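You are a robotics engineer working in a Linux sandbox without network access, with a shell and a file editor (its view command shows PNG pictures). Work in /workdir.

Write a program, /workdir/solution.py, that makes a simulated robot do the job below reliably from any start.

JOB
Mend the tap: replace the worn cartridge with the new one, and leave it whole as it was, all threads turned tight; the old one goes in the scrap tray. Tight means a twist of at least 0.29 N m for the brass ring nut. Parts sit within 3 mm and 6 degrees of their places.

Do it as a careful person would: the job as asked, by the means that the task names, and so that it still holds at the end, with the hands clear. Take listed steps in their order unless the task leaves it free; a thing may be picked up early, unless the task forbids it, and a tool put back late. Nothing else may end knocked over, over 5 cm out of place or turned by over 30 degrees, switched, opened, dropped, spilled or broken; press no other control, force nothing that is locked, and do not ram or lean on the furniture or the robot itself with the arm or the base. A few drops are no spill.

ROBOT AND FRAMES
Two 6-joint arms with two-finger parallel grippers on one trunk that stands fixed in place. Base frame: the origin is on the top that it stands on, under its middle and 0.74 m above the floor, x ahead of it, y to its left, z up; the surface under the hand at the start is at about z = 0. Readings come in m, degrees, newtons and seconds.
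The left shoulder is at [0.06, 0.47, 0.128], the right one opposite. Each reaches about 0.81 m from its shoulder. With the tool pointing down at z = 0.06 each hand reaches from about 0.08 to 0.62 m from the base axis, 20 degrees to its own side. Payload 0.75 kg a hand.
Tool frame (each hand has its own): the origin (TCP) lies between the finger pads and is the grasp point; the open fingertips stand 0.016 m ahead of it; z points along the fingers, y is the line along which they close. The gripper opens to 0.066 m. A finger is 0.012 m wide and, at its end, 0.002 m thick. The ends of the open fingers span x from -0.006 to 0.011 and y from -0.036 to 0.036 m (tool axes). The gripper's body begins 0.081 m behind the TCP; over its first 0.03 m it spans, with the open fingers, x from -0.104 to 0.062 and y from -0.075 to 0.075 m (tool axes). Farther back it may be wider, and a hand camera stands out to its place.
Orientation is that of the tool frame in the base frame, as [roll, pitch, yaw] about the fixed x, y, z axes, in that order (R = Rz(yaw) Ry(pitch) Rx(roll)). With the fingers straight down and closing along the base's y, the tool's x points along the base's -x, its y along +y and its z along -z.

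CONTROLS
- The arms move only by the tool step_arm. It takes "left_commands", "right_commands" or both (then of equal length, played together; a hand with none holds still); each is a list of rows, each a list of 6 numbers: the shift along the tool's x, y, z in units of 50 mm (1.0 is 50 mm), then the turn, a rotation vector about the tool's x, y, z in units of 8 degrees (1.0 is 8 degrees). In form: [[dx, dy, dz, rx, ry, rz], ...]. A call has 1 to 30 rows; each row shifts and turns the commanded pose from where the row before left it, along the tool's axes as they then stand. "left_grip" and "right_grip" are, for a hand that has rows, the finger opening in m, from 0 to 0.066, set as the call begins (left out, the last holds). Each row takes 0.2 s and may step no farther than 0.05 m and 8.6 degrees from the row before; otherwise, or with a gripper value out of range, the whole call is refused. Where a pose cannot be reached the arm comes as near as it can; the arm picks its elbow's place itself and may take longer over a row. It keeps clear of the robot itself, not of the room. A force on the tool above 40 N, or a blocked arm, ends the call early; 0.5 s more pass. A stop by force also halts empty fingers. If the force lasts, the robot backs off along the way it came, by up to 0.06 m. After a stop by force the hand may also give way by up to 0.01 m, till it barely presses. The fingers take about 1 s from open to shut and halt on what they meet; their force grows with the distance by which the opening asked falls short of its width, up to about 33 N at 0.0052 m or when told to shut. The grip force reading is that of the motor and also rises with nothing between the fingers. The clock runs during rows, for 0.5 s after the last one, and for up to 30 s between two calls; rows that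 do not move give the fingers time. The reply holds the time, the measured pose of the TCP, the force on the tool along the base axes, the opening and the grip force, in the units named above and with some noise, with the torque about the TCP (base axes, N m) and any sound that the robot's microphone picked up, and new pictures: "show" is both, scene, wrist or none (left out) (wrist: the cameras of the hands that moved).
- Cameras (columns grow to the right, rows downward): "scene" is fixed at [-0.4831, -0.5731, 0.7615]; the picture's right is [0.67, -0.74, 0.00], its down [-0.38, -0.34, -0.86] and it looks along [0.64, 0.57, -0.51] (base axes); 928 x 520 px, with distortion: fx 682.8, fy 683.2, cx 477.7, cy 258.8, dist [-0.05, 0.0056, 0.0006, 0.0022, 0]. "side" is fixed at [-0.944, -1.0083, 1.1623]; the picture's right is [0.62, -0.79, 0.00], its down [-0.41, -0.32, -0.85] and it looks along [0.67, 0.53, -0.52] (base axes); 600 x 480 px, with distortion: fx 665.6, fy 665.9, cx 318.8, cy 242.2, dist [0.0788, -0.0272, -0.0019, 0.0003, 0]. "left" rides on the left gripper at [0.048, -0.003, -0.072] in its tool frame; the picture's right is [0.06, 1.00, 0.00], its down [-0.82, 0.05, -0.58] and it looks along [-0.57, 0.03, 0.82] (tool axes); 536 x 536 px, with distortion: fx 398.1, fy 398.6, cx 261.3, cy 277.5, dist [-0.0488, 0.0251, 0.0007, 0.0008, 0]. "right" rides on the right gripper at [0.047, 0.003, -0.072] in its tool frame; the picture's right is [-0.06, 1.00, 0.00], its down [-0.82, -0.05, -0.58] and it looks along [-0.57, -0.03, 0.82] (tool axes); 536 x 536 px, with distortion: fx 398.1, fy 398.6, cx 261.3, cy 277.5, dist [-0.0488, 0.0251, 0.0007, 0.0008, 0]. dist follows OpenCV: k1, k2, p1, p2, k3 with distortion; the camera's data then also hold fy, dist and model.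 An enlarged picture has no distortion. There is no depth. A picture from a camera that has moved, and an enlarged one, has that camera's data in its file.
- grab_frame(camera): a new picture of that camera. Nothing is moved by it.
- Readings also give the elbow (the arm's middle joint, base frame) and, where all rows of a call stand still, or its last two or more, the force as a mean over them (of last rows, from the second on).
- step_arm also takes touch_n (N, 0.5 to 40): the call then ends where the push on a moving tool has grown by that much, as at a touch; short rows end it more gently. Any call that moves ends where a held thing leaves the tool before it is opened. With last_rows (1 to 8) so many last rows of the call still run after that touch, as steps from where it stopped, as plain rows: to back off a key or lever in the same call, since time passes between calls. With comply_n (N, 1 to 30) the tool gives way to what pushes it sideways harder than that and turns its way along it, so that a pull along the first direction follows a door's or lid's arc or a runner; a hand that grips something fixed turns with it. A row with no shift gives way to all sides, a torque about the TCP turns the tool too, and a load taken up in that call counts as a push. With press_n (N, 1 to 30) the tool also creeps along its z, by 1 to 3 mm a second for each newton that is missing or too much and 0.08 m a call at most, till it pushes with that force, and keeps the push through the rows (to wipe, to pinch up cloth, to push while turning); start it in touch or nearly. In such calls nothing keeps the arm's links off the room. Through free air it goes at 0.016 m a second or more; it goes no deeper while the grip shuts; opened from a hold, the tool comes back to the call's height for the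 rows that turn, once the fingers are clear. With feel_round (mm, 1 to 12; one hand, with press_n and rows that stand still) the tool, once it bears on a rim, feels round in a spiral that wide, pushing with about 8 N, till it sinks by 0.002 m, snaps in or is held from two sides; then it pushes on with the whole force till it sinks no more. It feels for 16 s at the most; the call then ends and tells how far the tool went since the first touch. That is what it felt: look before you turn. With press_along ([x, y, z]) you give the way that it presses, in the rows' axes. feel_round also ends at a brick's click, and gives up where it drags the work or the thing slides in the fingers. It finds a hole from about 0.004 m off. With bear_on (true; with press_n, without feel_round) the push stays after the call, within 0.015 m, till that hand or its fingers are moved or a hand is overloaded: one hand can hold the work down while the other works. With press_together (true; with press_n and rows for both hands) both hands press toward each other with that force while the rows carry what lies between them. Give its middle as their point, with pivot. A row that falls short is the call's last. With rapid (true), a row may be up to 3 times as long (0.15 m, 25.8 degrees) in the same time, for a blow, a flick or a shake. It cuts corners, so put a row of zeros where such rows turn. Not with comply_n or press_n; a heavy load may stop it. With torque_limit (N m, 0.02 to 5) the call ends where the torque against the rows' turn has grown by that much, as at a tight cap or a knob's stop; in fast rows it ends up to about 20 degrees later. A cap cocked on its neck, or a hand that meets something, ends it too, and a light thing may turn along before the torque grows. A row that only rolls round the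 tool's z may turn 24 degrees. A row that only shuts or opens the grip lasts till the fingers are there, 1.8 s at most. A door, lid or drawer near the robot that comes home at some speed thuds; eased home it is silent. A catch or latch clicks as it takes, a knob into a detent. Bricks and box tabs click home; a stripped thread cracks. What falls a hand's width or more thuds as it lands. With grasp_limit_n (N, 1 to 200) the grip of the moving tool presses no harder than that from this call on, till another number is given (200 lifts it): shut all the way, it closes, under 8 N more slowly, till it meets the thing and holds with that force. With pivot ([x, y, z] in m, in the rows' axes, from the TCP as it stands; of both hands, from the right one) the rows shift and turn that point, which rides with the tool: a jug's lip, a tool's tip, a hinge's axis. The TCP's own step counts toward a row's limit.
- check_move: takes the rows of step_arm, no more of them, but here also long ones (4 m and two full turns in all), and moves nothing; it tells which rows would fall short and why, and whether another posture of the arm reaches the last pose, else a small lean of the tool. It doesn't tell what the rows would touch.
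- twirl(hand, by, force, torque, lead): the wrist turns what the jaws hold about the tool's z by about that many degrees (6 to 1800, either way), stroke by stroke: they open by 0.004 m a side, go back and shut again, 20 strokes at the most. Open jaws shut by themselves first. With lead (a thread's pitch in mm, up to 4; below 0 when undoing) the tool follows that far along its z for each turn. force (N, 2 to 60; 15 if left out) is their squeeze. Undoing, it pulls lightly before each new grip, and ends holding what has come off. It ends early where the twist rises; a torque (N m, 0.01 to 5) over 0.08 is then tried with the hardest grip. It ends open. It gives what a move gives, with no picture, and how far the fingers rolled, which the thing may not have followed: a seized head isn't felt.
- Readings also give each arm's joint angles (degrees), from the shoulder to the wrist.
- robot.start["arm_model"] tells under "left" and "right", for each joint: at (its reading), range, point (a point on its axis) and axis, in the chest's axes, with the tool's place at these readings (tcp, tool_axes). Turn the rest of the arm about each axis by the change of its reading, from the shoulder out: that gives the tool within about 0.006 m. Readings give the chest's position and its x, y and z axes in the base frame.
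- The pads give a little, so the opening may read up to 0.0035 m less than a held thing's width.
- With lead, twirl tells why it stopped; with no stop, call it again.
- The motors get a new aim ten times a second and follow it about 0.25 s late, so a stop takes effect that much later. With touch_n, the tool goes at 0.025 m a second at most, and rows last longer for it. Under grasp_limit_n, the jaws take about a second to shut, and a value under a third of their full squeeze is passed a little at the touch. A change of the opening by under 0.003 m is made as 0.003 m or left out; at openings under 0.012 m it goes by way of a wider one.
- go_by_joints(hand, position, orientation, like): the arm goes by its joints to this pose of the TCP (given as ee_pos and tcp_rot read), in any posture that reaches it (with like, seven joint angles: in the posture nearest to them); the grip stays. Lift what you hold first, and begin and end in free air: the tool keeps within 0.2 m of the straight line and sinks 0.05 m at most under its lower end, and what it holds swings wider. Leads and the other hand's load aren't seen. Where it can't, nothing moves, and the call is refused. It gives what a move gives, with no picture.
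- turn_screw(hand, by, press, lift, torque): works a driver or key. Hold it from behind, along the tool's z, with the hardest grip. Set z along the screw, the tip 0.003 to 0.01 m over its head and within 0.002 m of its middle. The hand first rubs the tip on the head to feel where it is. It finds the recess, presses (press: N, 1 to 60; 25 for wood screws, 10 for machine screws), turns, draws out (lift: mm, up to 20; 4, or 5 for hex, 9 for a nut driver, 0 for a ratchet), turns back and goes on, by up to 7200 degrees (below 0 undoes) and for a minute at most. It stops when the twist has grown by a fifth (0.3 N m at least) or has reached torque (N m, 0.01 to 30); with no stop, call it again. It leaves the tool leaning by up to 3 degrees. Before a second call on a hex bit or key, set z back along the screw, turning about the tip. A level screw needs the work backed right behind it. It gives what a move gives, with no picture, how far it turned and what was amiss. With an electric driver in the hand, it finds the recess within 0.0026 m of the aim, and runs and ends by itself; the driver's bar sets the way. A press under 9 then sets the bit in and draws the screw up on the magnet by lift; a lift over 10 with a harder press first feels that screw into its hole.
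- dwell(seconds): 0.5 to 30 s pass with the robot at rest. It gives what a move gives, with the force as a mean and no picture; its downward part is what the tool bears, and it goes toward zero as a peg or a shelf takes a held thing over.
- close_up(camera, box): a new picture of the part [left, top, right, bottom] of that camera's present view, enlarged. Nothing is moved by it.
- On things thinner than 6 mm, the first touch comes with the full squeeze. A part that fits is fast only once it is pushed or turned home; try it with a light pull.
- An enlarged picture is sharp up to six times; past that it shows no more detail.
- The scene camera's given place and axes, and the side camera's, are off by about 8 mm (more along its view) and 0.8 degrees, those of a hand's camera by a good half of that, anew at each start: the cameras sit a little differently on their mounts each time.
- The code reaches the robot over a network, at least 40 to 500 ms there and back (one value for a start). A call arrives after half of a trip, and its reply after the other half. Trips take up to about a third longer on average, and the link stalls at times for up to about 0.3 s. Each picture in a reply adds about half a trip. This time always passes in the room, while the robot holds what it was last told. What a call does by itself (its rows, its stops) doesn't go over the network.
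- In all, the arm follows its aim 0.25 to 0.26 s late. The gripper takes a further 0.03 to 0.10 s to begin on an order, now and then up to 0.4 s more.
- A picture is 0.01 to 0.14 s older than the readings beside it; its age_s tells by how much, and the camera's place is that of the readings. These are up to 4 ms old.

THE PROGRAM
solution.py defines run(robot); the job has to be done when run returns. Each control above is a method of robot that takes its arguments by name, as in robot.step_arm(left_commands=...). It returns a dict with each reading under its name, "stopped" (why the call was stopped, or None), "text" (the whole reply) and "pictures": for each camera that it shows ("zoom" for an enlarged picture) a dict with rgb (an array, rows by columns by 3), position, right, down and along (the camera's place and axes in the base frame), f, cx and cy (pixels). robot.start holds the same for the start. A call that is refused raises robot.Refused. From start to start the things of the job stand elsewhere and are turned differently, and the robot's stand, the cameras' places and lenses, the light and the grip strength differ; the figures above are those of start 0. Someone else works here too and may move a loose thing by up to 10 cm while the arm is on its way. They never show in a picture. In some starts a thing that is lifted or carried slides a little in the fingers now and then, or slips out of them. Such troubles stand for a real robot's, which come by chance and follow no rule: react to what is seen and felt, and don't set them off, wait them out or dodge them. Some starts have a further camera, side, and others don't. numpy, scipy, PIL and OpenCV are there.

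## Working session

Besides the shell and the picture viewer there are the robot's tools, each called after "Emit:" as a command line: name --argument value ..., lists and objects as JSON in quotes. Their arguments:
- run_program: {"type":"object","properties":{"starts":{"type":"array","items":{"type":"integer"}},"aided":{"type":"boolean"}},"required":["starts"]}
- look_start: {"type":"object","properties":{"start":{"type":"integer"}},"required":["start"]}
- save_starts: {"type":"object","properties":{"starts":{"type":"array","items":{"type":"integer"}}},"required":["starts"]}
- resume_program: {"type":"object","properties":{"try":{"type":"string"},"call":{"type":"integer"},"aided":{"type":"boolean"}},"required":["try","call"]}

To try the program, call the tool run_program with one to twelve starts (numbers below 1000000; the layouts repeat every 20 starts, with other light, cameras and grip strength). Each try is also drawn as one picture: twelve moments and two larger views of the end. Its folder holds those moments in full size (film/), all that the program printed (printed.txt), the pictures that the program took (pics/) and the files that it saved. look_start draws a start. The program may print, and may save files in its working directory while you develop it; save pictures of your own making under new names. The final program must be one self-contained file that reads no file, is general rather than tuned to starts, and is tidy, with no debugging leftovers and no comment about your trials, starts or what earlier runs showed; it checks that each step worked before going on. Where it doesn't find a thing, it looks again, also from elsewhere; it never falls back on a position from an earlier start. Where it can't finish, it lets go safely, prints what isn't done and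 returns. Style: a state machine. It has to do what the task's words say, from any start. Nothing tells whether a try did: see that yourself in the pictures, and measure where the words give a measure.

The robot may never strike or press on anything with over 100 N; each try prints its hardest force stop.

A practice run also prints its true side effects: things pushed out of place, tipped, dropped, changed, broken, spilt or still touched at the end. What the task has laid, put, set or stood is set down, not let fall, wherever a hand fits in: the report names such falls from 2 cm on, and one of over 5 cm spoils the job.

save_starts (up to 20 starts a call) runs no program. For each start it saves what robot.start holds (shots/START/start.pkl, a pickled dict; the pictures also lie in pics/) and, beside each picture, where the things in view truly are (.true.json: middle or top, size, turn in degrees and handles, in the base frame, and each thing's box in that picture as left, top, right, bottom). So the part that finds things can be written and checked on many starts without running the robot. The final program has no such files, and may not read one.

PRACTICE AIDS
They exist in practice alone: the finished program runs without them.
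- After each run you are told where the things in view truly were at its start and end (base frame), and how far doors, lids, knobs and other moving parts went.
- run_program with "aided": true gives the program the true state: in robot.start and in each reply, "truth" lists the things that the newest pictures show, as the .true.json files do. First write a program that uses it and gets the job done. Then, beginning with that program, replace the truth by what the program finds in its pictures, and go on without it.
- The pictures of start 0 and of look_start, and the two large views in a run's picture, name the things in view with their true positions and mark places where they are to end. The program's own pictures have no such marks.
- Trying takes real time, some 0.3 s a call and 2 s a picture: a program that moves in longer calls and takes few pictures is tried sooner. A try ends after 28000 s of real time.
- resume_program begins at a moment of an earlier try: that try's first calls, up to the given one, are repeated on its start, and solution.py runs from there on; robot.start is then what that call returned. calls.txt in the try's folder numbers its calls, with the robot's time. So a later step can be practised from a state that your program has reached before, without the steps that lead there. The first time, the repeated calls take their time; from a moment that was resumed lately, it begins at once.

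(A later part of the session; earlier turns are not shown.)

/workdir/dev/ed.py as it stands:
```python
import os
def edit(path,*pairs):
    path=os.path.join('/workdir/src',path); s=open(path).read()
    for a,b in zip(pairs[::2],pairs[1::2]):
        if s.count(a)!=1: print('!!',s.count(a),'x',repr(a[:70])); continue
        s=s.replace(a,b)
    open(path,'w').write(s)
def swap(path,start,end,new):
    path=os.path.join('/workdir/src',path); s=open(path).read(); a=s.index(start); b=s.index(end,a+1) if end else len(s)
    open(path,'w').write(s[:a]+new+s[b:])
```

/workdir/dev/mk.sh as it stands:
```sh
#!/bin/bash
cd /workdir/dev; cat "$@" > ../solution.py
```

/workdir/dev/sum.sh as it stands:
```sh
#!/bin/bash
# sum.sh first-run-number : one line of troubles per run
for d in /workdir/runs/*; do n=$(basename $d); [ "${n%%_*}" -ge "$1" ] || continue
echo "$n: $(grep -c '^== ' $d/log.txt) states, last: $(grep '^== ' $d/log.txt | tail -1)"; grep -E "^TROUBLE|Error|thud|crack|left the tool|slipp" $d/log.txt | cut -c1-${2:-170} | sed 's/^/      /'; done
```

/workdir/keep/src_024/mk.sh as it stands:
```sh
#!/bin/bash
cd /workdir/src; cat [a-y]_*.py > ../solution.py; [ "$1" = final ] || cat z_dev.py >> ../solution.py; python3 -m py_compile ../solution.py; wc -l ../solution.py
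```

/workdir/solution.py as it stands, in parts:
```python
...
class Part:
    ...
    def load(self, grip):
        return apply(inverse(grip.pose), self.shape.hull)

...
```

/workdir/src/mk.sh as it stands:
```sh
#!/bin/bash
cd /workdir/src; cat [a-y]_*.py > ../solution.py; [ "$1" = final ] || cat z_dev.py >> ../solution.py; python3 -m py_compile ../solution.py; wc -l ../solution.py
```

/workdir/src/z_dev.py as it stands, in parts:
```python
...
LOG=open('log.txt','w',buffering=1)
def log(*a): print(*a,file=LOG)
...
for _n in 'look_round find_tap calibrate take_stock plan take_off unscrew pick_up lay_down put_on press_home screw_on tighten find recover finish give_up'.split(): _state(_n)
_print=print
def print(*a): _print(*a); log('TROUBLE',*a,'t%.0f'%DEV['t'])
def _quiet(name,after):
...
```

Emit:
run_program --starts '[4,6,8,10,11,15,16]' --aided true

```text
start 4: the program crashed; ended at 0 s after 0 calls; force stops 0; side effects: none; picture: runs/025_start4/film.png
truly, at the start (base frame, m): new cartridge middle [0.425, -0.004, 0.038], turned 91.0 degrees; chrome dome middle [0.32, 0.1, 0.12], turned -90.0 degrees; tap lever middle [0.283, 0.1, 0.157], turned -90.0 degrees; red index button middle [0.32, 0.1, 0.168], turned -90.0 degrees; scrap tray top [0.211, -0.121, 0.004], turned -111.0 degrees; scrap tray middle [0.211, -0.121, 0.015], turned -111.0 degrees; tap leaflet middle [0.494, 0.382, 0.133], turned -81.0 degrees
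truly, at the end (base frame, m): new cartridge middle [0.425, -0.004, 0.038], turned 91.0 degrees; chrome dome middle [0.32, 0.1, 0.12], turned -90.0 degrees; tap lever middle [0.283, 0.1, 0.157], turned -90.0 degrees; red index button middle [0.32, 0.1, 0.168], turned -90.0 degrees; scrap tray top [0.211, -0.121, 0.004], turned -111.0 degrees; scrap tray middle [0.211, -0.121, 0.015], turned -111.0 degrees; tap leaflet middle [0.494, 0.382, 0.133], turned -81.0 degrees
Traceback (most recent call last):
  File "solution.py", line 2310, in run
    M.__init__(robot); M.run()
                       ~~~~~^^
  File "solution.py", line 1743, in run
    state = getattr(self, state)()
  File "solution.py", line 2220, in g
    if before: before(self,*a,**k)
               ~~~~~~^^^^^^^^^^^^^
  File "solution.py", line 2274, in before
    if name!='plan': log('== %s %s t%.0f cpu%.0f'%(name,s.part.name if s.part else '',DEV['t'],_time.process_time()))
                     ~~~^^^^^^^^^^^^^^^^^^^^^^^^^^^^^^^^^^^^^^^^^^^^^^^^^^^^^^^^^^^^^^^^^^^^^^^^^^^^^^^^^^^^^^^^^^^^^
  File "solution.py", line 2215, in log
    def log(*a): print(*a,file=LOG)
                 ~~~~~^^^^^^^^^^^^^
TypeError: print() got an unexpected keyword argument 'file'

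During handling of the above exception, another exception occurred:

Traceback (most recent call last):
  File "solution.py", line 2312, in run
    log(traceback.format_exc()); _print('CRASH',traceback.format_exc()[-150:])
    ~~~^^^^^^^^^^^^^^^^^^^^^^^^
  File "solution.py", line 2215, in log
    def log(*a): print(*a,file=LOG)
                 ~~~~~^^^^^^^^^^^^^
TypeError: print() got an unexpected keyword argument 'file'

start 6: the program crashed; ended at 0 s after 0 calls; force stops 0; side effects: none; picture: runs/025_start6/film.png
truly, at the start (base frame, m): new cartridge middle [0.239, -0.045, 0.038], turned -59.0 degrees; chrome dome middle [0.27, 0.15, 0.12], turned -90.0 degrees; tap lever middle [0.233, 0.15, 0.157], turned -90.0 degrees; red index button middle [0.27, 0.15, 0.168], turned -90.0 degrees; scrap tray top [0.198, -0.177, 0.004], turned -121.0 degrees; tap leaflet middle [0.479, 0.378, 0.133], turned -70.0 degrees; scrap tray middle [0.198, -0.177, 0.015], turned -121.0 degrees
truly, at the end (base frame, m): new cartridge middle [0.239, -0.045, 0.038], turned -59.0 degrees; chrome dome middle [0.27, 0.15, 0.12], turned -90.0 degrees; tap lever middle [0.233, 0.15, 0.157], turned -90.0 degrees; red index button middle [0.27, 0.15, 0.168], turned -90.0 degrees; scrap tray top [0.198, -0.177, 0.004], turned -121.0 degrees; tap leaflet middle [0.479, 0.378, 0.133], turned -70.0 degrees; scrap tray middle [0.198, -0.177, 0.015], turned -121.0 degrees
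Traceback (most recent call last):
  File "solution.py", line 2310, in run
    M.__init__(robot); M.run()
                       ~~~~~^^
  File "solution.py", line 1743, in run
    state = getattr(self, state)()
  File "solution.py", line 2220, in g
    if before: before(self,*a,**k)
               ~~~~~~^^^^^^^^^^^^^
  File "solution.py", line 2274, in before
    if name!='plan': log('== %s %s t%.0f cpu%.0f'%(name,s.part.name if s.part else '',DEV['t'],_time.process_time()))
                     ~~~^^^^^^^^^^^^^^^^^^^^^^^^^^^^^^^^^^^^^^^^^^^^^^^^^^^^^^^^^^^^^^^^^^^^^^^^^^^^^^^^^^^^^^^^^^^^^
  File "solution.py", line 2215, in log
    def log(*a): print(*a,file=LOG)
                 ~~~~~^^^^^^^^^^^^^
TypeError: print() got an unexpected keyword argument 'file'

During handling of the above exception, another exception occurred:

Traceback (most recent call last):
  File "solution.py", line 2312, in run
    log(traceback.format_exc()); _print('CRASH',traceback.format_exc()[-150:])
    ~~~^^^^^^^^^^^^^^^^^^^^^^^^
  File "solution.py", line 2215, in log
    def log(*a): print(*a,file=LOG)
                 ~~~~~^^^^^^^^^^^^^
TypeError: print() got an unexpected keyword argument 'file'

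start 8: the program crashed; ended at 0 s after 0 calls; force stops 0; side effects: none; picture: runs/025_start8/film.png
truly, at the start (base frame, m): new cartridge middle [0.263, 0.129, 0.038], turned 179.0 degrees; chrome dome middle [0.22, 0.0, 0.12], turned -90.0 degrees; tap lever middle [0.183, 0.0, 0.157], turned -90.0 degrees; red index button middle [0.22, 0.0, 0.168], turned -90.0 degrees; scrap tray top [0.344, -0.109, 0.004], turned -138.0 degrees; scrap tray middle [0.344, -0.109, 0.015], turned -138.0 degrees; tap leaflet middle [0.512, 0.257, 0.133], turned -73.0 degrees
truly, at the end (base frame, m): new cartridge middle [0.263, 0.129, 0.038], turned 179.0 degrees; chrome dome middle [0.22, 0.0, 0.12], turned -90.0 degrees; tap lever middle [0.183, 0.0, 0.157], turned -90.0 degrees; red index button middle [0.22, 0.0, 0.168], turned -90.0 degrees; scrap tray top [0.344, -0.109, 0.004], turned -138.0 degrees; scrap tray middle [0.344, -0.109, 0.015], turned -138.0 degrees; tap leaflet middle [0.512, 0.257, 0.133], turned -73.0 degrees
Traceback (most recent call last):
  File "solution.py", line 2310, in run
    M.__init__(robot); M.run()
                       ~~~~~^^
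  File "solution.py", line 1743, in run
    state = getattr(self, state)()
  File "solution.py", line 2220, in g
    if before: before(self,*a,**k)
               ~~~~~~^^^^^^^^^^^^^
  File "solution.py", line 2274, in before
    if name!='plan': log('== %s %s t%.0f cpu%.0f'%(name,s.part.name if s.part else '',DEV['t'],_time.process_time()))
                     ~~~^^^^^^^^^^^^^^^^^^^^^^^^^^^^^^^^^^^^^^^^^^^^^^^^^^^^^^^^^^^^^^^^^^^^^^^^^^^^^^^^^^^^^^^^^^^^^
  File "solution.py", line 2215, in log
    def log(*a): print(*a,file=LOG)
                 ~~~~~^^^^^^^^^^^^^
TypeError: print() got an unexpected keyword argument 'file'

During handling of the above exception, another exception occurred:

Traceback (most recent call last):
  File "solution.py", line 2312, in run
    log(traceback.format_exc()); _print('CRASH',traceback.format_exc()[-150:])
    ~~~^^^^^^^^^^^^^^^^^^^^^^^^
  File "solution.py", line 2215, in log
    def log(*a): print(*a,file=LOG)
                 ~~~~~^^^^^^^^^^^^^
TypeError: print() got an unexpected keyword argument 'file'

start 10: the program crashed; ended at 0 s after 0 calls; force stops 0; side effects: none; picture: runs/025_start10/film.png
truly, at the start (base frame, m): new cartridge middle [0.101, -0.023, 0.038], turned 1.0 degrees; chrome dome middle [0.07, 0.15, 0.12], turned -90.0 degrees; tap lever middle [0.033, 0.15, 0.157], turned -90.0 degrees; red index button middle [0.07, 0.15, 0.168], turned -90.0 degrees; scrap tray top [0.119, -0.186, 0.004], turned -54.0 degrees; tap leaflet middle [0.29, 0.335, 0.133], turned -101.0 degrees
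truly, at the end (base frame, m): new cartridge middle [0.101, -0.023, 0.038], turned 1.0 degrees; chrome dome middle [0.07, 0.15, 0.12], turned -90.0 degrees; tap lever middle [0.033, 0.15, 0.157], turned -90.0 degrees; red index button middle [0.07, 0.15, 0.168], turned -90.0 degrees; scrap tray top [0.119, -0.186, 0.004], turned -54.0 degrees; tap leaflet middle [0.29, 0.335, 0.133], turned -101.0 degrees
Traceback (most recent call last):
  File "solution.py", line 2310, in run
    M.__init__(robot); M.run()
                       ~~~~~^^
  File "solution.py", line 1743, in run
    state = getattr(self, state)()
  File "solution.py", line 2220, in g
    if before: before(self,*a,**k)
               ~~~~~~^^^^^^^^^^^^^
  File "solution.py", line 2274, in before
    if name!='plan': log('== %s %s t%.0f cpu%.0f'%(name,s.part.name if s.part else '',DEV['t'],_time.process_time()))
                     ~~~^^^^^^^^^^^^^^^^^^^^^^^^^^^^^^^^^^^^^^^^^^^^^^^^^^^^^^^^^^^^^^^^^^^^^^^^^^^^^^^^^^^^^^^^^^^^^
  File "solution.py", line 2215, in log
    def log(*a): print(*a,file=LOG)
                 ~~~~~^^^^^^^^^^^^^
TypeError: print() got an unexpected keyword argument 'file'

During handling of the above exception, another exception occurred:

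Traceback (most recent call last):
  File "solution.py", line 2312, in run
    log(traceback.format_exc()); _print('CRASH',traceback.format_exc()[-150:])
    ~~~^^^^^^^^^^^^^^^^^^^^^^^^
  File "solution.py", line 2215, in log
    def log(*a): print(*a,file=LOG)
                 ~~~~~^^^^^^^^^^^^^
TypeError: print() got an unexpected keyword argument 'file'

start 11: the program crashed; ended at 0 s after 0 calls; force stops 0; side effects: none; picture: runs/025_start11/film.png
truly, at the start (base frame, m): new cartridge middle [0.224, -0.025, 0.038], turned -37.0 degrees; chrome dome middle [0.27, 0.15, 0.12], turned -90.0 degrees; tap lever middle [0.233, 0.15, 0.157], turned -90.0 degrees; red index button middle [0.27, 0.15, 0.168], turned -90.0 degrees; scrap tray top [0.183, -0.152, 0.004], turned -78.0 degrees; tap leaflet middle [0.482, 0.494, 0.133], turned -78.0 degrees
truly, at the end (base frame, m): new cartridge middle [0.224, -0.025, 0.038], turned -37.0 degrees; chrome dome middle [0.27, 0.15, 0.12], turned -90.0 degrees; tap lever middle [0.233, 0.15, 0.157], turned -90.0 degrees; red index button middle [0.27, 0.15, 0.168], turned -90.0 degrees; scrap tray top [0.183, -0.152, 0.004], turned -78.0 degrees; tap leaflet middle [0.482, 0.494, 0.133], turned -78.0 degrees
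Traceback (most recent call last):
  File "solution.py", line 2310, in run
    M.__init__(robot); M.run()
                       ~~~~~^^
  File "solution.py", line 1743, in run
    state = getattr(self, state)()
  File "solution.py", line 2220, in g
    if before: before(self,*a,**k)
               ~~~~~~^^^^^^^^^^^^^
  File "solution.py", line 2274, in before
    if name!='plan': log('== %s %s t%.0f cpu%.0f'%(name,s.part.name if s.part else '',DEV['t'],_time.process_time()))
                     ~~~^^^^^^^^^^^^^^^^^^^^^^^^^^^^^^^^^^^^^^^^^^^^^^^^^^^^^^^^^^^^^^^^^^^^^^^^^^^^^^^^^^^^^^^^^^^^^
  File "solution.py", line 2215, in log
    def log(*a): print(*a,file=LOG)
                 ~~~~~^^^^^^^^^^^^^
TypeError: print() got an unexpected keyword argument 'file'

During handling of the above exception, another exception occurred:

Traceback (most recent call last):
  File "solution.py", line 2312, in run
    log(traceback.format_exc()); _print('CRASH',traceback.format_exc()[-150:])
    ~~~^^^^^^^^^^^^^^^^^^^^^^^^
  File "solution.py", line 2215, in log
    def log(*a): print(*a,file=LOG)
                 ~~~~~^^^^^^^^^^^^^
TypeError: print() got an unexpected keyword argument 'file'

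start 15: the program crashed; ended at 0 s after 0 calls; force stops 0; side effects: none; picture: runs/025_start15/film.png
truly, at the start (base frame, m): new cartridge middle [0.453, 0.035, 0.038], turned 141.0 degrees; chrome dome middle [0.32, 0.1, 0.12], turned -90.0 degrees; tap lever middle [0.283, 0.1, 0.157], turned -90.0 degrees; red index button middle [0.32, 0.1, 0.168], turned -90.0 degrees; scrap tray top [0.307, -0.134, 0.004], turned -70.0 degrees; scrap tray middle [0.307, -0.134, 0.015], turned -70.0 degrees; tap leaflet middle [0.454, 0.387, 0.133], turned -74.0 degrees
truly, at the end (base frame, m): new cartridge middle [0.453, 0.035, 0.038], turned 141.0 degrees; chrome dome middle [0.32, 0.1, 0.12], turned -90.0 degrees; tap lever middle [0.283, 0.1, 0.157], turned -90.0 degrees; red index button middle [0.32, 0.1, 0.168], turned -90.0 degrees; scrap tray top [0.307, -0.134, 0.004], turned -70.0 degrees; scrap tray middle [0.307, -0.134, 0.015], turned -70.0 degrees; tap leaflet middle [0.454, 0.387, 0.133], turned -74.0 degrees
Traceback (most recent call last):
  File "solution.py", line 2310, in run
    M.__init__(robot); M.run()
                       ~~~~~^^
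  File "solution.py", line 1743, in run
    state = getattr(self, state)()
  File "solution.py", line 2220, in g
    if before: before(self,*a,**k)
               ~~~~~~^^^^^^^^^^^^^
  File "solution.py", line 2274, in before
    if name!='plan': log('== %s %s t%.0f cpu%.0f'%(name,s.part.name if s.part else '',DEV['t'],_time.process_time()))
                     ~~~^^^^^^^^^^^^^^^^^^^^^^^^^^^^^^^^^^^^^^^^^^^^^^^^^^^^^^^^^^^^^^^^^^^^^^^^^^^^^^^^^^^^^^^^^^^^^
  File "solution.py", line 2215, in log
    def log(*a): print(*a,file=LOG)
                 ~~~~~^^^^^^^^^^^^^
TypeError: print() got an unexpected keyword argument 'file'

During handling of the above exception, another exception occurred:

Traceback (most recent call last):
  File "solution.py", line 2312, in run
    log(traceback.format_exc()); _print('CRASH',traceback.format_exc()[-150:])
    ~~~^^^^^^^^^^^^^^^^^^^^^^^^
  File "solution.py", line 2215, in log
    def log(*a): print(*a,file=LOG)
                 ~~~~~^^^^^^^^^^^^^
TypeError: print() got an unexpected keyword argument 'file'

start 16: the program crashed; ended at 0 s after 0 calls; force stops 0; side effects: none; picture: runs/025_start16/film.png
truly, at the start (base frame, m): new cartridge middle [0.088, 0.007, 0.038], turned 142.0 degrees; chrome dome middle [0.07, 0.15, 0.12], turned -90.0 degrees; tap lever middle [0.033, 0.15, 0.157], turned -90.0 degrees; red index button middle [0.07, 0.15, 0.168], turned -90.0 degrees; scrap tray top [0.12, -0.144, 0.004], turned -83.0 degrees; tap leaflet middle [0.311, 0.277, 0.133], turned -80.0 degrees
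truly, at the end (base frame, m): new cartridge middle [0.088, 0.007, 0.038], turned 142.0 degrees; chrome dome middle [0.07, 0.15, 0.12], turned -90.0 degrees; tap lever middle [0.033, 0.15, 0.157], turned -90.0 degrees; red index button middle [0.07, 0.15, 0.168], turned -90.0 degrees; scrap tray top [0.12, -0.144, 0.004], turned -83.0 degrees; tap leaflet middle [0.311, 0.277, 0.133], turned -80.0 degrees
Traceback (most recent call last):
  File "solution.py", line 2310, in run
    M.__init__(robot); M.run()
                       ~~~~~^^
  File "solution.py", line 1743, in run
    state = getattr(self, state)()
  File "solution.py", line 2220, in g
    if before: before(self,*a,**k)
               ~~~~~~^^^^^^^^^^^^^
  File "solution.py", line 2274, in before
    if name!='plan': log('== %s %s t%.0f cpu%.0f'%(name,s.part.name if s.part else '',DEV['t'],_time.process_time()))
                     ~~~^^^^^^^^^^^^^^^^^^^^^^^^^^^^^^^^^^^^^^^^^^^^^^^^^^^^^^^^^^^^^^^^^^^^^^^^^^^^^^^^^^^^^^^^^^^^^
  File "solution.py", line 2215, in log
    def log(*a): print(*a,file=LOG)
                 ~~~~~^^^^^^^^^^^^^
TypeError: print() got an unexpected keyword argument 'file'

During handling of the above exception, another exception occurred:

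Traceback (most recent call last):
  File "solution.py", line 2312, in run
    log(traceback.format_exc()); _print('CRASH',traceback.format_exc()[-150:])
    ~~~^^^^^^^^^^^^^^^^^^^^^^^^
  File "solution.py", line 2215, in log
    def log(*a): print(*a,file=LOG)
                 ~~~~~^^^^^^^^^^^^^
TypeError: print() got an unexpected keyword argument 'file'
```

```bash
cd /workdir/dev; PYTHONPATH=/workdir/dev python3 - <<'E'
from ed import *
edit('z_dev.py',"def log(*a): print(*a,file=LOG)","_print=print\ndef log(*a): _print(*a,file=LOG)","_print=print\ndef print(","def print(")
E
cat > smoke.py <<'E'
# runs solution.py against a frozen robot, to catch plain crashes
import pickle,runpy,os,signal
os.makedirs('/tmp/smoke',exist_ok=True); os.chdir('/tmp/smoke')
st=pickle.load(open('/workdir/shots/0/start.pkl','rb'))
class R:
    start=st
    class Refused(Exception): pass
    def step_arm(s,**k): return dict(st,stopped=None)
    def grab_frame(s,camera): return dict(st)
signal.alarm(40); signal.signal(signal.SIGALRM,lambda *a:(print('ran 40 s'),os._exit(0)))
runpy.run_path('/workdir/solution.py')['run'](R())
E
../src/mk.sh; python3 smoke.py | tail -5; tail -5 /tmp/smoke/log.txt | cut -c1-200
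```

```text
2314 ../solution.py
    travel right [ 300.7 -469.9  324.8] tilt[-0.7 -0.1] hd0 t0
    FORGET [ 34.4  -2.9  -2.8  -0.4   4.6 -22.7] [ 22.5  -7.1  86.    0.2 101.8  22.5]
    travel left [349.8 349.3 290.7] tilt[-0.8  0.1] hd-0 t0
    tap_under (np.float64(0.35), array([451.3, 351.1]), 94)
    fit#99 0.43 d[-1.6  1.1 -1.2 -0.8  0.4 -0.9] at [450.3 349.6 -30.6] tilt[-3.4 -6.6] hd94 
```

Emit:
run_program --starts '[4,6,8,10,11,15,16]' --aided true

```text
start 4: the program ran to its end; ended at 1569 s after 798 calls; force stops 0; side effects: none; picture: runs/026_start4/film.png
truly, at the start (base frame, m): new cartridge middle [0.425, -0.004, 0.038], turned 91.0 degrees; chrome dome middle [0.32, 0.1, 0.12], turned -90.0 degrees; tap lever middle [0.283, 0.1, 0.157], turned -90.0 degrees; red index button middle [0.32, 0.1, 0.168], turned -90.0 degrees; scrap tray top [0.211, -0.121, 0.004], turned -111.0 degrees; scrap tray middle [0.211, -0.121, 0.015], turned -111.0 degrees; tap leaflet middle [0.494, 0.382, 0.133], turned -81.0 degrees
truly, at the end (base frame, m): new cartridge middle [0.32, 0.1, 0.12], turned -96.0 degrees; chrome dome middle [0.32, 0.1, 0.12], turned -91.0 degrees; tap lever middle [0.283, 0.101, 0.157], turned -92.0 degrees; red index button middle [0.32, 0.1, 0.168], turned -90.0 degrees; worn cartridge middle [0.202, -0.136, 0.042], turned -151.0 degrees; scrap tray top [0.211, -0.121, 0.004], turned -111.0 degrees; tap leaflet middle [0.494, 0.382, 0.133], turned -81.0 degrees
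The tap is mended and the worn cartridge is in the scrap tray.

start 6: the program ran to its end; ended at 1168 s after 746 calls; force stops 0; side effects: none; picture: runs/026_start6/film.png
truly, at the start (base frame, m): new cartridge middle [0.239, -0.045, 0.038], turned -59.0 degrees; chrome dome middle [0.27, 0.15, 0.12], turned -90.0 degrees; tap lever middle [0.233, 0.15, 0.157], turned -90.0 degrees; red index button middle [0.27, 0.15, 0.168], turned -90.0 degrees; scrap tray top [0.198, -0.177, 0.004], turned -121.0 degrees; tap leaflet middle [0.479, 0.378, 0.133], turned -70.0 degrees; scrap tray middle [0.198, -0.177, 0.015], turned -121.0 degrees
truly, at the end (base frame, m): new cartridge middle [0.27, 0.15, 0.12], turned -53.0 degrees; chrome dome middle [0.27, 0.15, 0.12], turned -91.0 degrees; tap lever middle [0.233, 0.151, 0.157], turned -92.0 degrees; red index button middle [0.27, 0.15, 0.168], turned -91.0 degrees; worn cartridge middle [0.199, -0.18, 0.042], turned -120.0 degrees; scrap tray top [0.198, -0.176, 0.004], turned -121.0 degrees; tap leaflet middle [0.479, 0.378, 0.133], turned -70.0 degrees; scrap tray middle [0.198, -0.176, 0.015], turned -121.0 degrees
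The tap is mended and the worn cartridge is in the scrap tray.

start 8: the program ran to its end; ended at 1341 s after 756 calls; force stops 0; side effects: none; picture: runs/026_start8/film.png
truly, at the start (base frame, m): new cartridge middle [0.263, 0.129, 0.038], turned 179.0 degrees; chrome dome middle [0.22, 0.0, 0.12], turned -90.0 degrees; tap lever middle [0.183, 0.0, 0.157], turned -90.0 degrees; red index button middle [0.22, 0.0, 0.168], turned -90.0 degrees; scrap tray top [0.344, -0.109, 0.004], turned -138.0 degrees; scrap tray middle [0.344, -0.109, 0.015], turned -138.0 degrees; tap leaflet middle [0.512, 0.257, 0.133], turned -73.0 degrees
truly, at the end (base frame, m): new cartridge middle [0.22, 0.0, 0.12], turned 145.0 degrees; chrome dome middle [0.22, 0.0, 0.12], turned -91.0 degrees; tap lever middle [0.183, 0.001, 0.157], turned -92.0 degrees; red index button middle [0.22, 0.0, 0.168], turned -91.0 degrees; worn cartridge middle [0.341, -0.11, 0.042], turned -120.0 degrees; scrap tray top [0.344, -0.109, 0.004], turned -138.0 degrees; tap leaflet middle [0.512, 0.257, 0.133], turned -73.0 degrees
The tap is mended and the worn cartridge is in the scrap tray.

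start 10: the program ran to its end; ended at 219 s after 127 calls; force stops 4, the hardest at 47 N; side effects: hk index is still touched; picture: runs/026_start10/film.png
truly, at the start (base frame, m): new cartridge middle [0.101, -0.023, 0.038], turned 1.0 degrees; chrome dome middle [0.07, 0.15, 0.12], turned -90.0 degrees; tap lever middle [0.033, 0.15, 0.157], turned -90.0 degrees; red index button middle [0.07, 0.15, 0.168], turned -90.0 degrees; scrap tray top [0.119, -0.186, 0.004], turned -54.0 degrees; tap leaflet middle [0.29, 0.335, 0.133], turned -101.0 degrees
truly, at the end (base frame, m): new cartridge middle [0.101, -0.023, 0.038], turned 1.0 degrees; chrome dome middle [0.07, 0.15, 0.12], turned -90.0 degrees; tap lever middle [0.14, 0.278, 0.017], turned 39.0 degrees; red index button middle [0.297, 0.47, 0.32], turned -1.0 degrees; worn cartridge middle [0.07, 0.15, 0.119], turned -90.0 degrees; scrap tray top [0.119, -0.186, 0.004], turned -54.0 degrees; tap leaflet middle [0.292, 0.335, 0.133], turned -100.0 degrees
lay_down: the left arm was stopped: stopped in row 3 (left hand): the force on the tool passed its limit at 47 N (the readings are from after the stop); the commanded pose is now the measured one
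lay_down: the button does not meet the table where it should
lay_down: the left arm was stopped: stopped in row 3 (left hand): the force on the tool passed its limit at 44 N (the readings are from after the stop); the commanded pose is now the measured one
lay_down: the left arm was stopped: stopped in row 2 (left hand): the force on the tool passed its limit at 44 N (the readings are from after the stop); the commanded pose is now the measured one
Not done: the worn cartridge is still in the tap; the worn cartridge is not in the scrap tray; the new cartridge is not on the tap; the button is not on the tap.

start 11: the program ran to its end; ended at 1174 s after 782 calls; force stops 0; side effects: none; picture: runs/026_start11/film.png
truly, at the start (base frame, m): new cartridge middle [0.224, -0.025, 0.038], turned -37.0 degrees; chrome dome middle [0.27, 0.15, 0.12], turned -90.0 degrees; tap lever middle [0.233, 0.15, 0.157], turned -90.0 degrees; red index button middle [0.27, 0.15, 0.168], turned -90.0 degrees; scrap tray top [0.183, -0.152, 0.004], turned -78.0 degrees; tap leaflet middle [0.482, 0.494, 0.133], turned -78.0 degrees
truly, at the end (base frame, m): new cartridge middle [0.27, 0.151, 0.12], turned -23.0 degrees; chrome dome middle [0.27, 0.15, 0.12], turned -93.0 degrees; tap lever middle [0.233, 0.151, 0.157], turned -92.0 degrees; red index button middle [0.27, 0.15, 0.168], turned -91.0 degrees; worn cartridge middle [0.181, -0.154, 0.042], turned -135.0 degrees; scrap tray top [0.183, -0.152, 0.004], turned -78.0 degrees; tap leaflet middle [0.482, 0.494, 0.133], turned -78.0 degrees
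The tap is mended and the worn cartridge is in the scrap tray.

start 15: the program ran to its end; ended at 1308 s after 823 calls; force stops 0; side effects: none; picture: runs/026_start15/film.png
truly, at the start (base frame, m): new cartridge middle [0.453, 0.035, 0.038], turned 141.0 degrees; chrome dome middle [0.32, 0.1, 0.12], turned -90.0 degrees; tap lever middle [0.283, 0.1, 0.157], turned -90.0 degrees; red index button middle [0.32, 0.1, 0.168], turned -90.0 degrees; scrap tray top [0.307, -0.134, 0.004], turned -70.0 degrees; scrap tray middle [0.307, -0.134, 0.015], turned -70.0 degrees; tap leaflet middle [0.454, 0.387, 0.133], turned -74.0 degrees
truly, at the end (base frame, m): new cartridge middle [0.32, 0.1, 0.12], turned -115.0 degrees; chrome dome middle [0.32, 0.1, 0.12], turned -94.0 degrees; tap lever middle [0.283, 0.101, 0.157], turned -91.0 degrees; red index button middle [0.32, 0.1, 0.168], turned -91.0 degrees; worn cartridge middle [0.304, -0.134, 0.042], turned -119.0 degrees; scrap tray top [0.307, -0.134, 0.004], turned -70.0 degrees; tap leaflet middle [0.454, 0.387, 0.133], turned -74.0 degrees
The tap is mended and the worn cartridge is in the scrap tray.

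start 16: the program ran to its end; ended at 255 s after 157 calls; force stops 1, the hardest at 41 N; side effects: hk lever is still touched; picture: runs/026_start16/film.png
truly, at the start (base frame, m): new cartridge middle [0.088, 0.007, 0.038], turned 142.0 degrees; chrome dome middle [0.07, 0.15, 0.12], turned -90.0 degrees; tap lever middle [0.033, 0.15, 0.157], turned -90.0 degrees; red index button middle [0.07, 0.15, 0.168], turned -90.0 degrees; scrap tray top [0.12, -0.144, 0.004], turned -83.0 degrees; tap leaflet middle [0.311, 0.277, 0.133], turned -80.0 degrees
truly, at the end (base frame, m): new cartridge middle [0.088, 0.007, 0.038], turned 142.0 degrees; chrome dome middle [0.07, 0.15, 0.12], turned -90.0 degrees; tap lever middle [0.332, 0.475, 0.329], turned 91.0 degrees; red index button middle [0.111, 0.258, 0.008], turned 75.0 degrees; worn cartridge middle [0.07, 0.15, 0.119], turned -90.0 degrees; scrap tray top [0.12, -0.144, 0.004], turned -83.0 degrees; tap leaflet middle [0.311, 0.277, 0.133], turned -80.0 degrees
lay_down: the left arm was stopped: stopped in row 3 (left hand): the force on the tool passed its limit at 41 N (the readings are from after the stop); the commanded pose is now the measured one
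lay_down: there is no place for the lever
lay_down: there is no place for the lever
lay_down: there is no place for the lever
Not done: the worn cartridge is still in the tap; the worn cartridge is not in the scrap tray; the new cartridge is not on the tap; the lever is not on the tap; the button is not on the tap.
```

```bash
cd /workdir; dev/sum.sh 26 150; grep -n -A60 '^== take_off button' runs/026_start10/log.txt | grep -v '      step' | cut -c1-200 | head -60; grep -E 'find_leaflet' runs/026_start1[06]/log.txt
```

```text
026_start10: 17 states, last: == lay_down button t198 cpu17
      TROUBLE lay_down: the left arm was stopped: stopped in row 3 (left hand): the force on the tool passed its limit at 47 N (the readings are from after 
      TROUBLE lay_down: the button does not meet the table where it should t171
      TROUBLE lay_down: the left arm was stopped: stopped in row 3 (left hand): the force on the tool passed its limit at 44 N (the readings are from after 
      TROUBLE lay_down: the left arm was stopped: stopped in row 2 (left hand): the force on the tool passed its limit at 44 N (the readings are from after 
      TROUBLE Not done: the worn cartridge is still in the tap; the worn cartridge is not in the scrap tray; the new cartridge is not on the tap; the button
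026_start11: 35 states, last: == finish  t1169 cpu31
      TROUBLE The tap is mended and the worn cartridge is in the scrap tray. t1174
026_start15: 38 states, last: == finish  t1302 cpu35
      TROUBLE The tap is mended and the worn cartridge is in the scrap tray. t1308
026_start16: 19 states, last: == lay_down lever t247 cpu16
      TROUBLE lay_down: the left arm was stopped: stopped in row 3 (left hand): the force on the tool passed its limit at 41 N (the readings are from after 
      TROUBLE lay_down: there is no place for the lever t234
      TROUBLE lay_down: there is no place for the lever t237
      TROUBLE lay_down: there is no place for the lever t241
      TROUBLE Not done: the worn cartridge is still in the tap; the worn cartridge is not in the scrap tray; the new cartridge is not on the tap; the lever 
026_start4: 37 states, last: == finish  t1563 cpu35
      TROUBLE The tap is mended and the worn cartridge is in the scrap tray. t1569
026_start6: 36 states, last: == finish  t1162 cpu31
      TROUBLE The tap is mended and the worn cartridge is in the scrap tray. t1168
026_start8: 35 states, last: == finish  t1334 cpu36
      TROUBLE The tap is mended and the worn cartridge is in the scrap tray. t1341
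126:== take_off button t134 cpu15
127-    travel left [  0.5  -0.  210.9] tilt[ 0.1 -0.1] hd-90 t137
128-    settle [  0.2  -0.5 205.5] tilt[ 0.1 -0.1] hd-90 miss [ 0.2 -0.5  0. ]
129-    settle [  0.2   0.2 185.1] tilt[-0.1  0. ] hd-90 miss [ 0.2  0.2 -0.4]
130-    grip 0 -> 20.3 32.7
131-    ! t146 None ['heard: pop']
133-    ! t147 None ['heard: snap, pop']
138-    push to 193.2 (25,) left -1.4 [  0.5   0.6 194.6] tilt[-0.1  0. ] hd-90 F -5.0 held [  0.5   0.4 169.4] tilt[ 0.1 -0. ] hd90
141-    held#33 0.68  d [-0.4 -0.1  0.6] [ 0.  -0.   0.1] tilt 0 [([0.07, 0.151, 0.188], 0.18, -90.0, 0)]
142-== lay_down button t155 cpu15
143-  PLACE left [ 69.7 280.5  25.8] lean 0 (x+0.00 y+0.00) tilt 0 cpu15
144-    travel left [ -1.4 132.1  50.8] tilt[-0.1 -0.1] hd-45 t159
145-    held#34 0.63  d [-0.5 -0.2  1. ] [0.  0.1 0.2] tilt 0 [([0.067, 0.281, 0.033], 0.025, -45.0, 1)]
146-    settle [ -0.8 131.3  41.6] tilt[ 0.1 -0.4] hd-45 miss [ 1.1 -1.6  1.4]
147-    ! t164 stopped in row 3 (left hand): the force on the tool passed its limit at 47 N (the readings are from after the stop); the commanded pose is now the measured one ['stopped in row 3 (left 
148-    FORGET [-0.   0.6  0.4  0.2 -0.3  0. ] [ 87.1 -19.6 148.6  -0.5  51.5  44.5]
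149-TROUBLE lay_down: the left arm was stopped: stopped in row 3 (left hand): the force on the tool passed its limit at 47 N (the readings are from after the stop); the commanded pose is now the measu
150-== recover button t164 cpu15
151-    grip 0 -> 20.7 32.6
152-== lay_down button t167 cpu15
153-  PLACE left [ 69.7 280.6  26.2] lean 0 (x-0.00 y+0.00) tilt 0 cpu16
154-    travel left [ -1.1 133.4  50.5] tilt[ 0. -0.] hd-45 t168
155-    held#35 0.33  d [-1.7 -0.1 -0.6] [ 0.  -0.1  0.1] tilt 0 [([0.067, 0.283, 0.037], 0.029, -45.0, 0)]
156-    settle [ -0.9 132.6  41.7] tilt[0.  0.3] hd-45 miss [ 1.  -0.3  1.5]
158-    push to 6.2 (3,) left 35.3 [ -0.8 132.6  41.5] tilt[ 0.1 -0.1] hd-45 F 33.2 held [ -0.4 132.   15.3] tilt[-0.1  0. ] hd135
159-TROUBLE lay_down: the button does not meet the table where it should t171
160-== recover button t171 cpu16
161-    grip 0 -> 20.7 32.7
162-== lay_down button t174 cpu16
163-  PLACE left [ 10.7 280.2  26.2] lean 0 (x-0.00 y+0.00) tilt 0 cpu16
164-    travel left [-60.5 132.6  48.9] tilt[-0.3 -0.1] hd-151 t180
165-    held#36 0.36  d [-1.4 -0.  -1.2] [-0.   0.   0.1] tilt 0 [([0.009, 0.282, 0.035], 0.027, -150.0, 0)]
166-    ! t182 stopped in row 3 (left hand): the force on the tool passed its limit at 44 N (the readings are from after the stop); the commanded pose is now the measured one ['stopped in row 3 (left 
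167-    FORGET [ 0.2 -0.5 -0.7  0.2  2.1  0.1] [104.5 -18.6 147.8  -0.3  51.4 -43.5]
168-TROUBLE lay_down: the left arm was stopped: stopped in row 3 (left hand): the force on the tool passed its limit at 44 N (the readings are from after the stop); the commanded pose is now the measu
169-== recover button t182 cpu16
170-    grip 0 -> 20.7 32.6
171-== lay_down button t185 cpu16
172-  PLACE left [ 11.4 280.7  24. ] lean 0 (x-0.00 y-0.00) tilt 0 cpu16
173-    travel left [-59.6 133.5  48.8] tilt[0.1 0.3] hd-150 t187
174-    held#37 0.38  d [-1.4 -0.  -1.2] [-0.   0.   0.1] tilt 0 [([0.01, 0.283, 0.035], 0.027, -150.0, 0)]
175-    ! t190 stopped in row 2 (left hand): the force on the tool passed its limit at 44 N (the readings are from after the stop); the commanded pose is now the measured one ['stopped in row 2 (left 
176-    FORGET [-0.1  0.8  0.6 -0.1 -0.6 -0.2] [104.9 -18.2 147.6  -0.4  51.7 -42.8]
177-TROUBLE lay_down: the left arm was stopped: stopped in row 2 (left hand): the force on the tool passed its limit at 44 N (the readings are from after the stop); the commanded pose is now the measu
178-== recover button t190 cpu17
179-    grip 0 -> 20.7 33.4
180-== give_up button t193 cpu17
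181-== recover button t193 cpu17
182-    grip 0 -> 20.7 33.5
183-== lay_down button t196 cpu17
184-  PLACE left [ 11.4 280.7  24. ] lean 0 (x-0.00 y-0.00) tilt 0 cpu17
185-    travel left [-60.5 133.4  47.7] tilt[0.1 0.3] hd-150 t198
186-    held#38 0.56 SLID d [-4.5  0.3  4.9] [-0.  12.  -0.2] tilt 12 [([0.009, 0.283, 0.034], 0.026, -150.0, 0)]
runs/026_start10/log.txt:    find_leaflet (array([290. , 325.9]), -100, np.float64(0.42))
runs/026_start16/log.txt:    find_leaflet (array([316.5, 272.8]), -80, np.float64(0.42))
```

View /workdir/runs/026_start10/film.png

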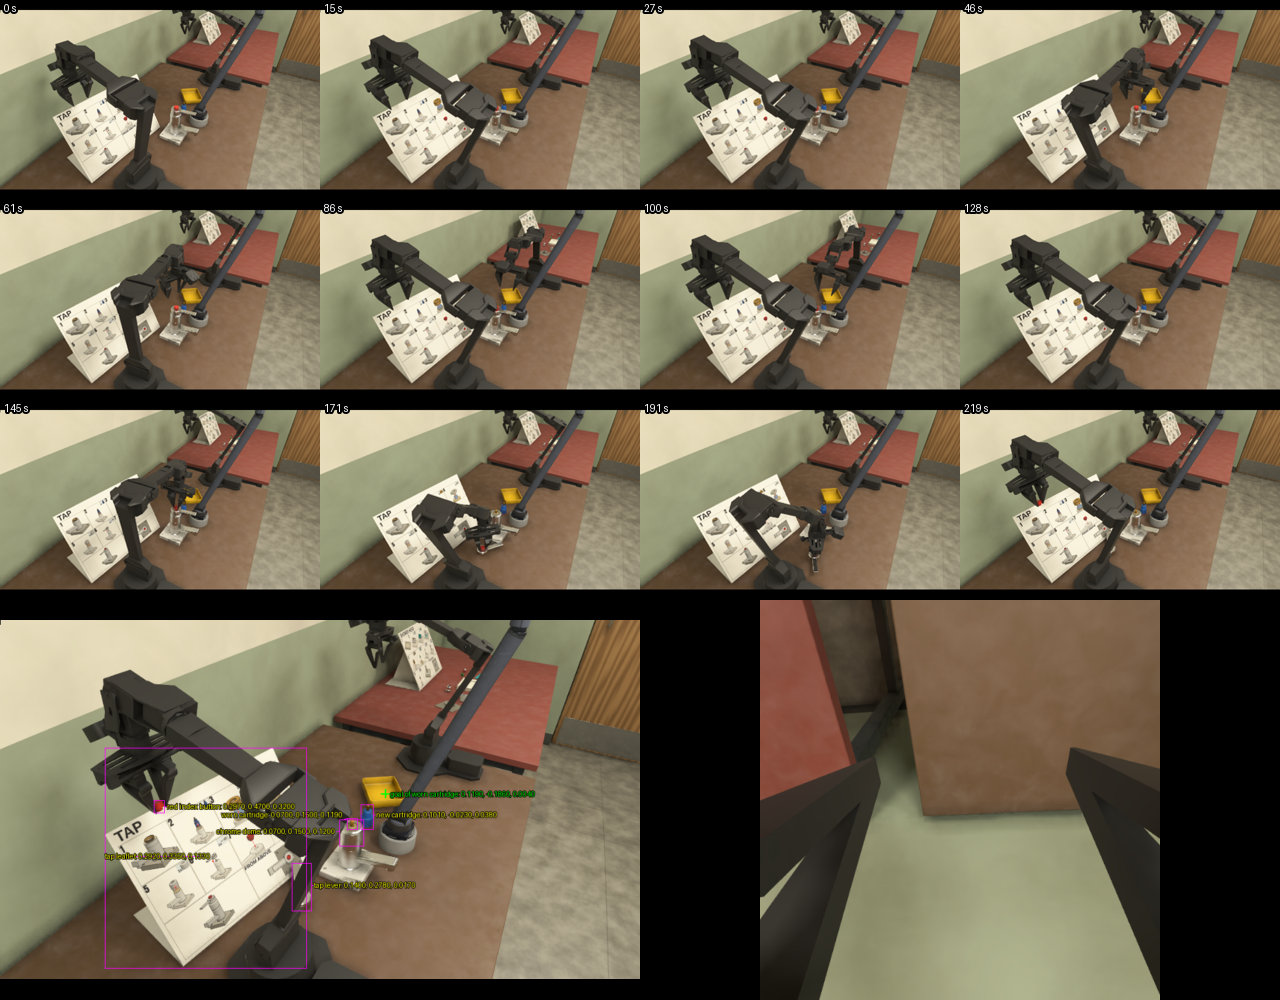

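```bash
cd /workdir; ls; ls src dev; wc -l src/*.py; cat src/mk.sh; cat dev/sum.sh
```

```text
__pycache__
dev
keep
pics
runs
shots
solution.py
src
start0
dev:
a3.py
chk.py
crop.py
dr.py
e1.py
e10.py
e11.py
e12.py
e2.py
e3.py
e4.py
e5.py
e6.py
e7.py
e8.py
e9.py
ed.py
f1.py
f2.py
f3.py
fitparts.py
g1.py
g2.py
hand.py
k0.py
m1_geo.py
m2_arm.py
m3_cam.py
m4_fit.py
m5_cal.py
m6_shapes.py
m6_tap.py
mem.py
mk.sh
mont.py
scan.py
scan2.py
sheet.py
show.py
smoke.py
st8.py
sum.sh
t1.py
t10.py
t2.py
t3.py
tfall.py
tg.py
theld.py
tl.py
tloc.py
tplan.py
v0.py
x_drop.py
xl2.py
xlib.py

src:
a_geo.py
b_cam.py
c_arm.py
d_shapes.py
e_survey.py
f_room.py
g_plan.py
h_scout.py
j_job.py
mk.sh
z_dev.py
   157 src/a_geo.py
   322 src/b_cam.py
   287 src/c_arm.py
   317 src/d_shapes.py
    73 src/e_survey.py
   179 src/f_room.py
   190 src/g_plan.py
   181 src/h_scout.py
   503 src/j_job.py
   105 src/z_dev.py
  2314 total
#!/bin/bash
cd /workdir/src; cat [a-y]_*.py > ../solution.py; [ "$1" = final ] || cat z_dev.py >> ../solution.py; python3 -m py_compile ../solution.py; wc -l ../solution.py
#!/bin/bash
# sum.sh first-run-number : one line of troubles per run
for d in /workdir/runs/*; do n=$(basename $d); [ "${n%%_*}" -ge "$1" ] || continue
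echo "$n: $(grep -c '^== ' $d/log.txt) states, last: $(grep '^== ' $d/log.txt | tail -1)"; grep -E "^TROUBLE|Error|thud|crack|left the tool|slipp" $d/log.txt | cut -c1-${2:-170} | sed 's/^/      /'; done
```

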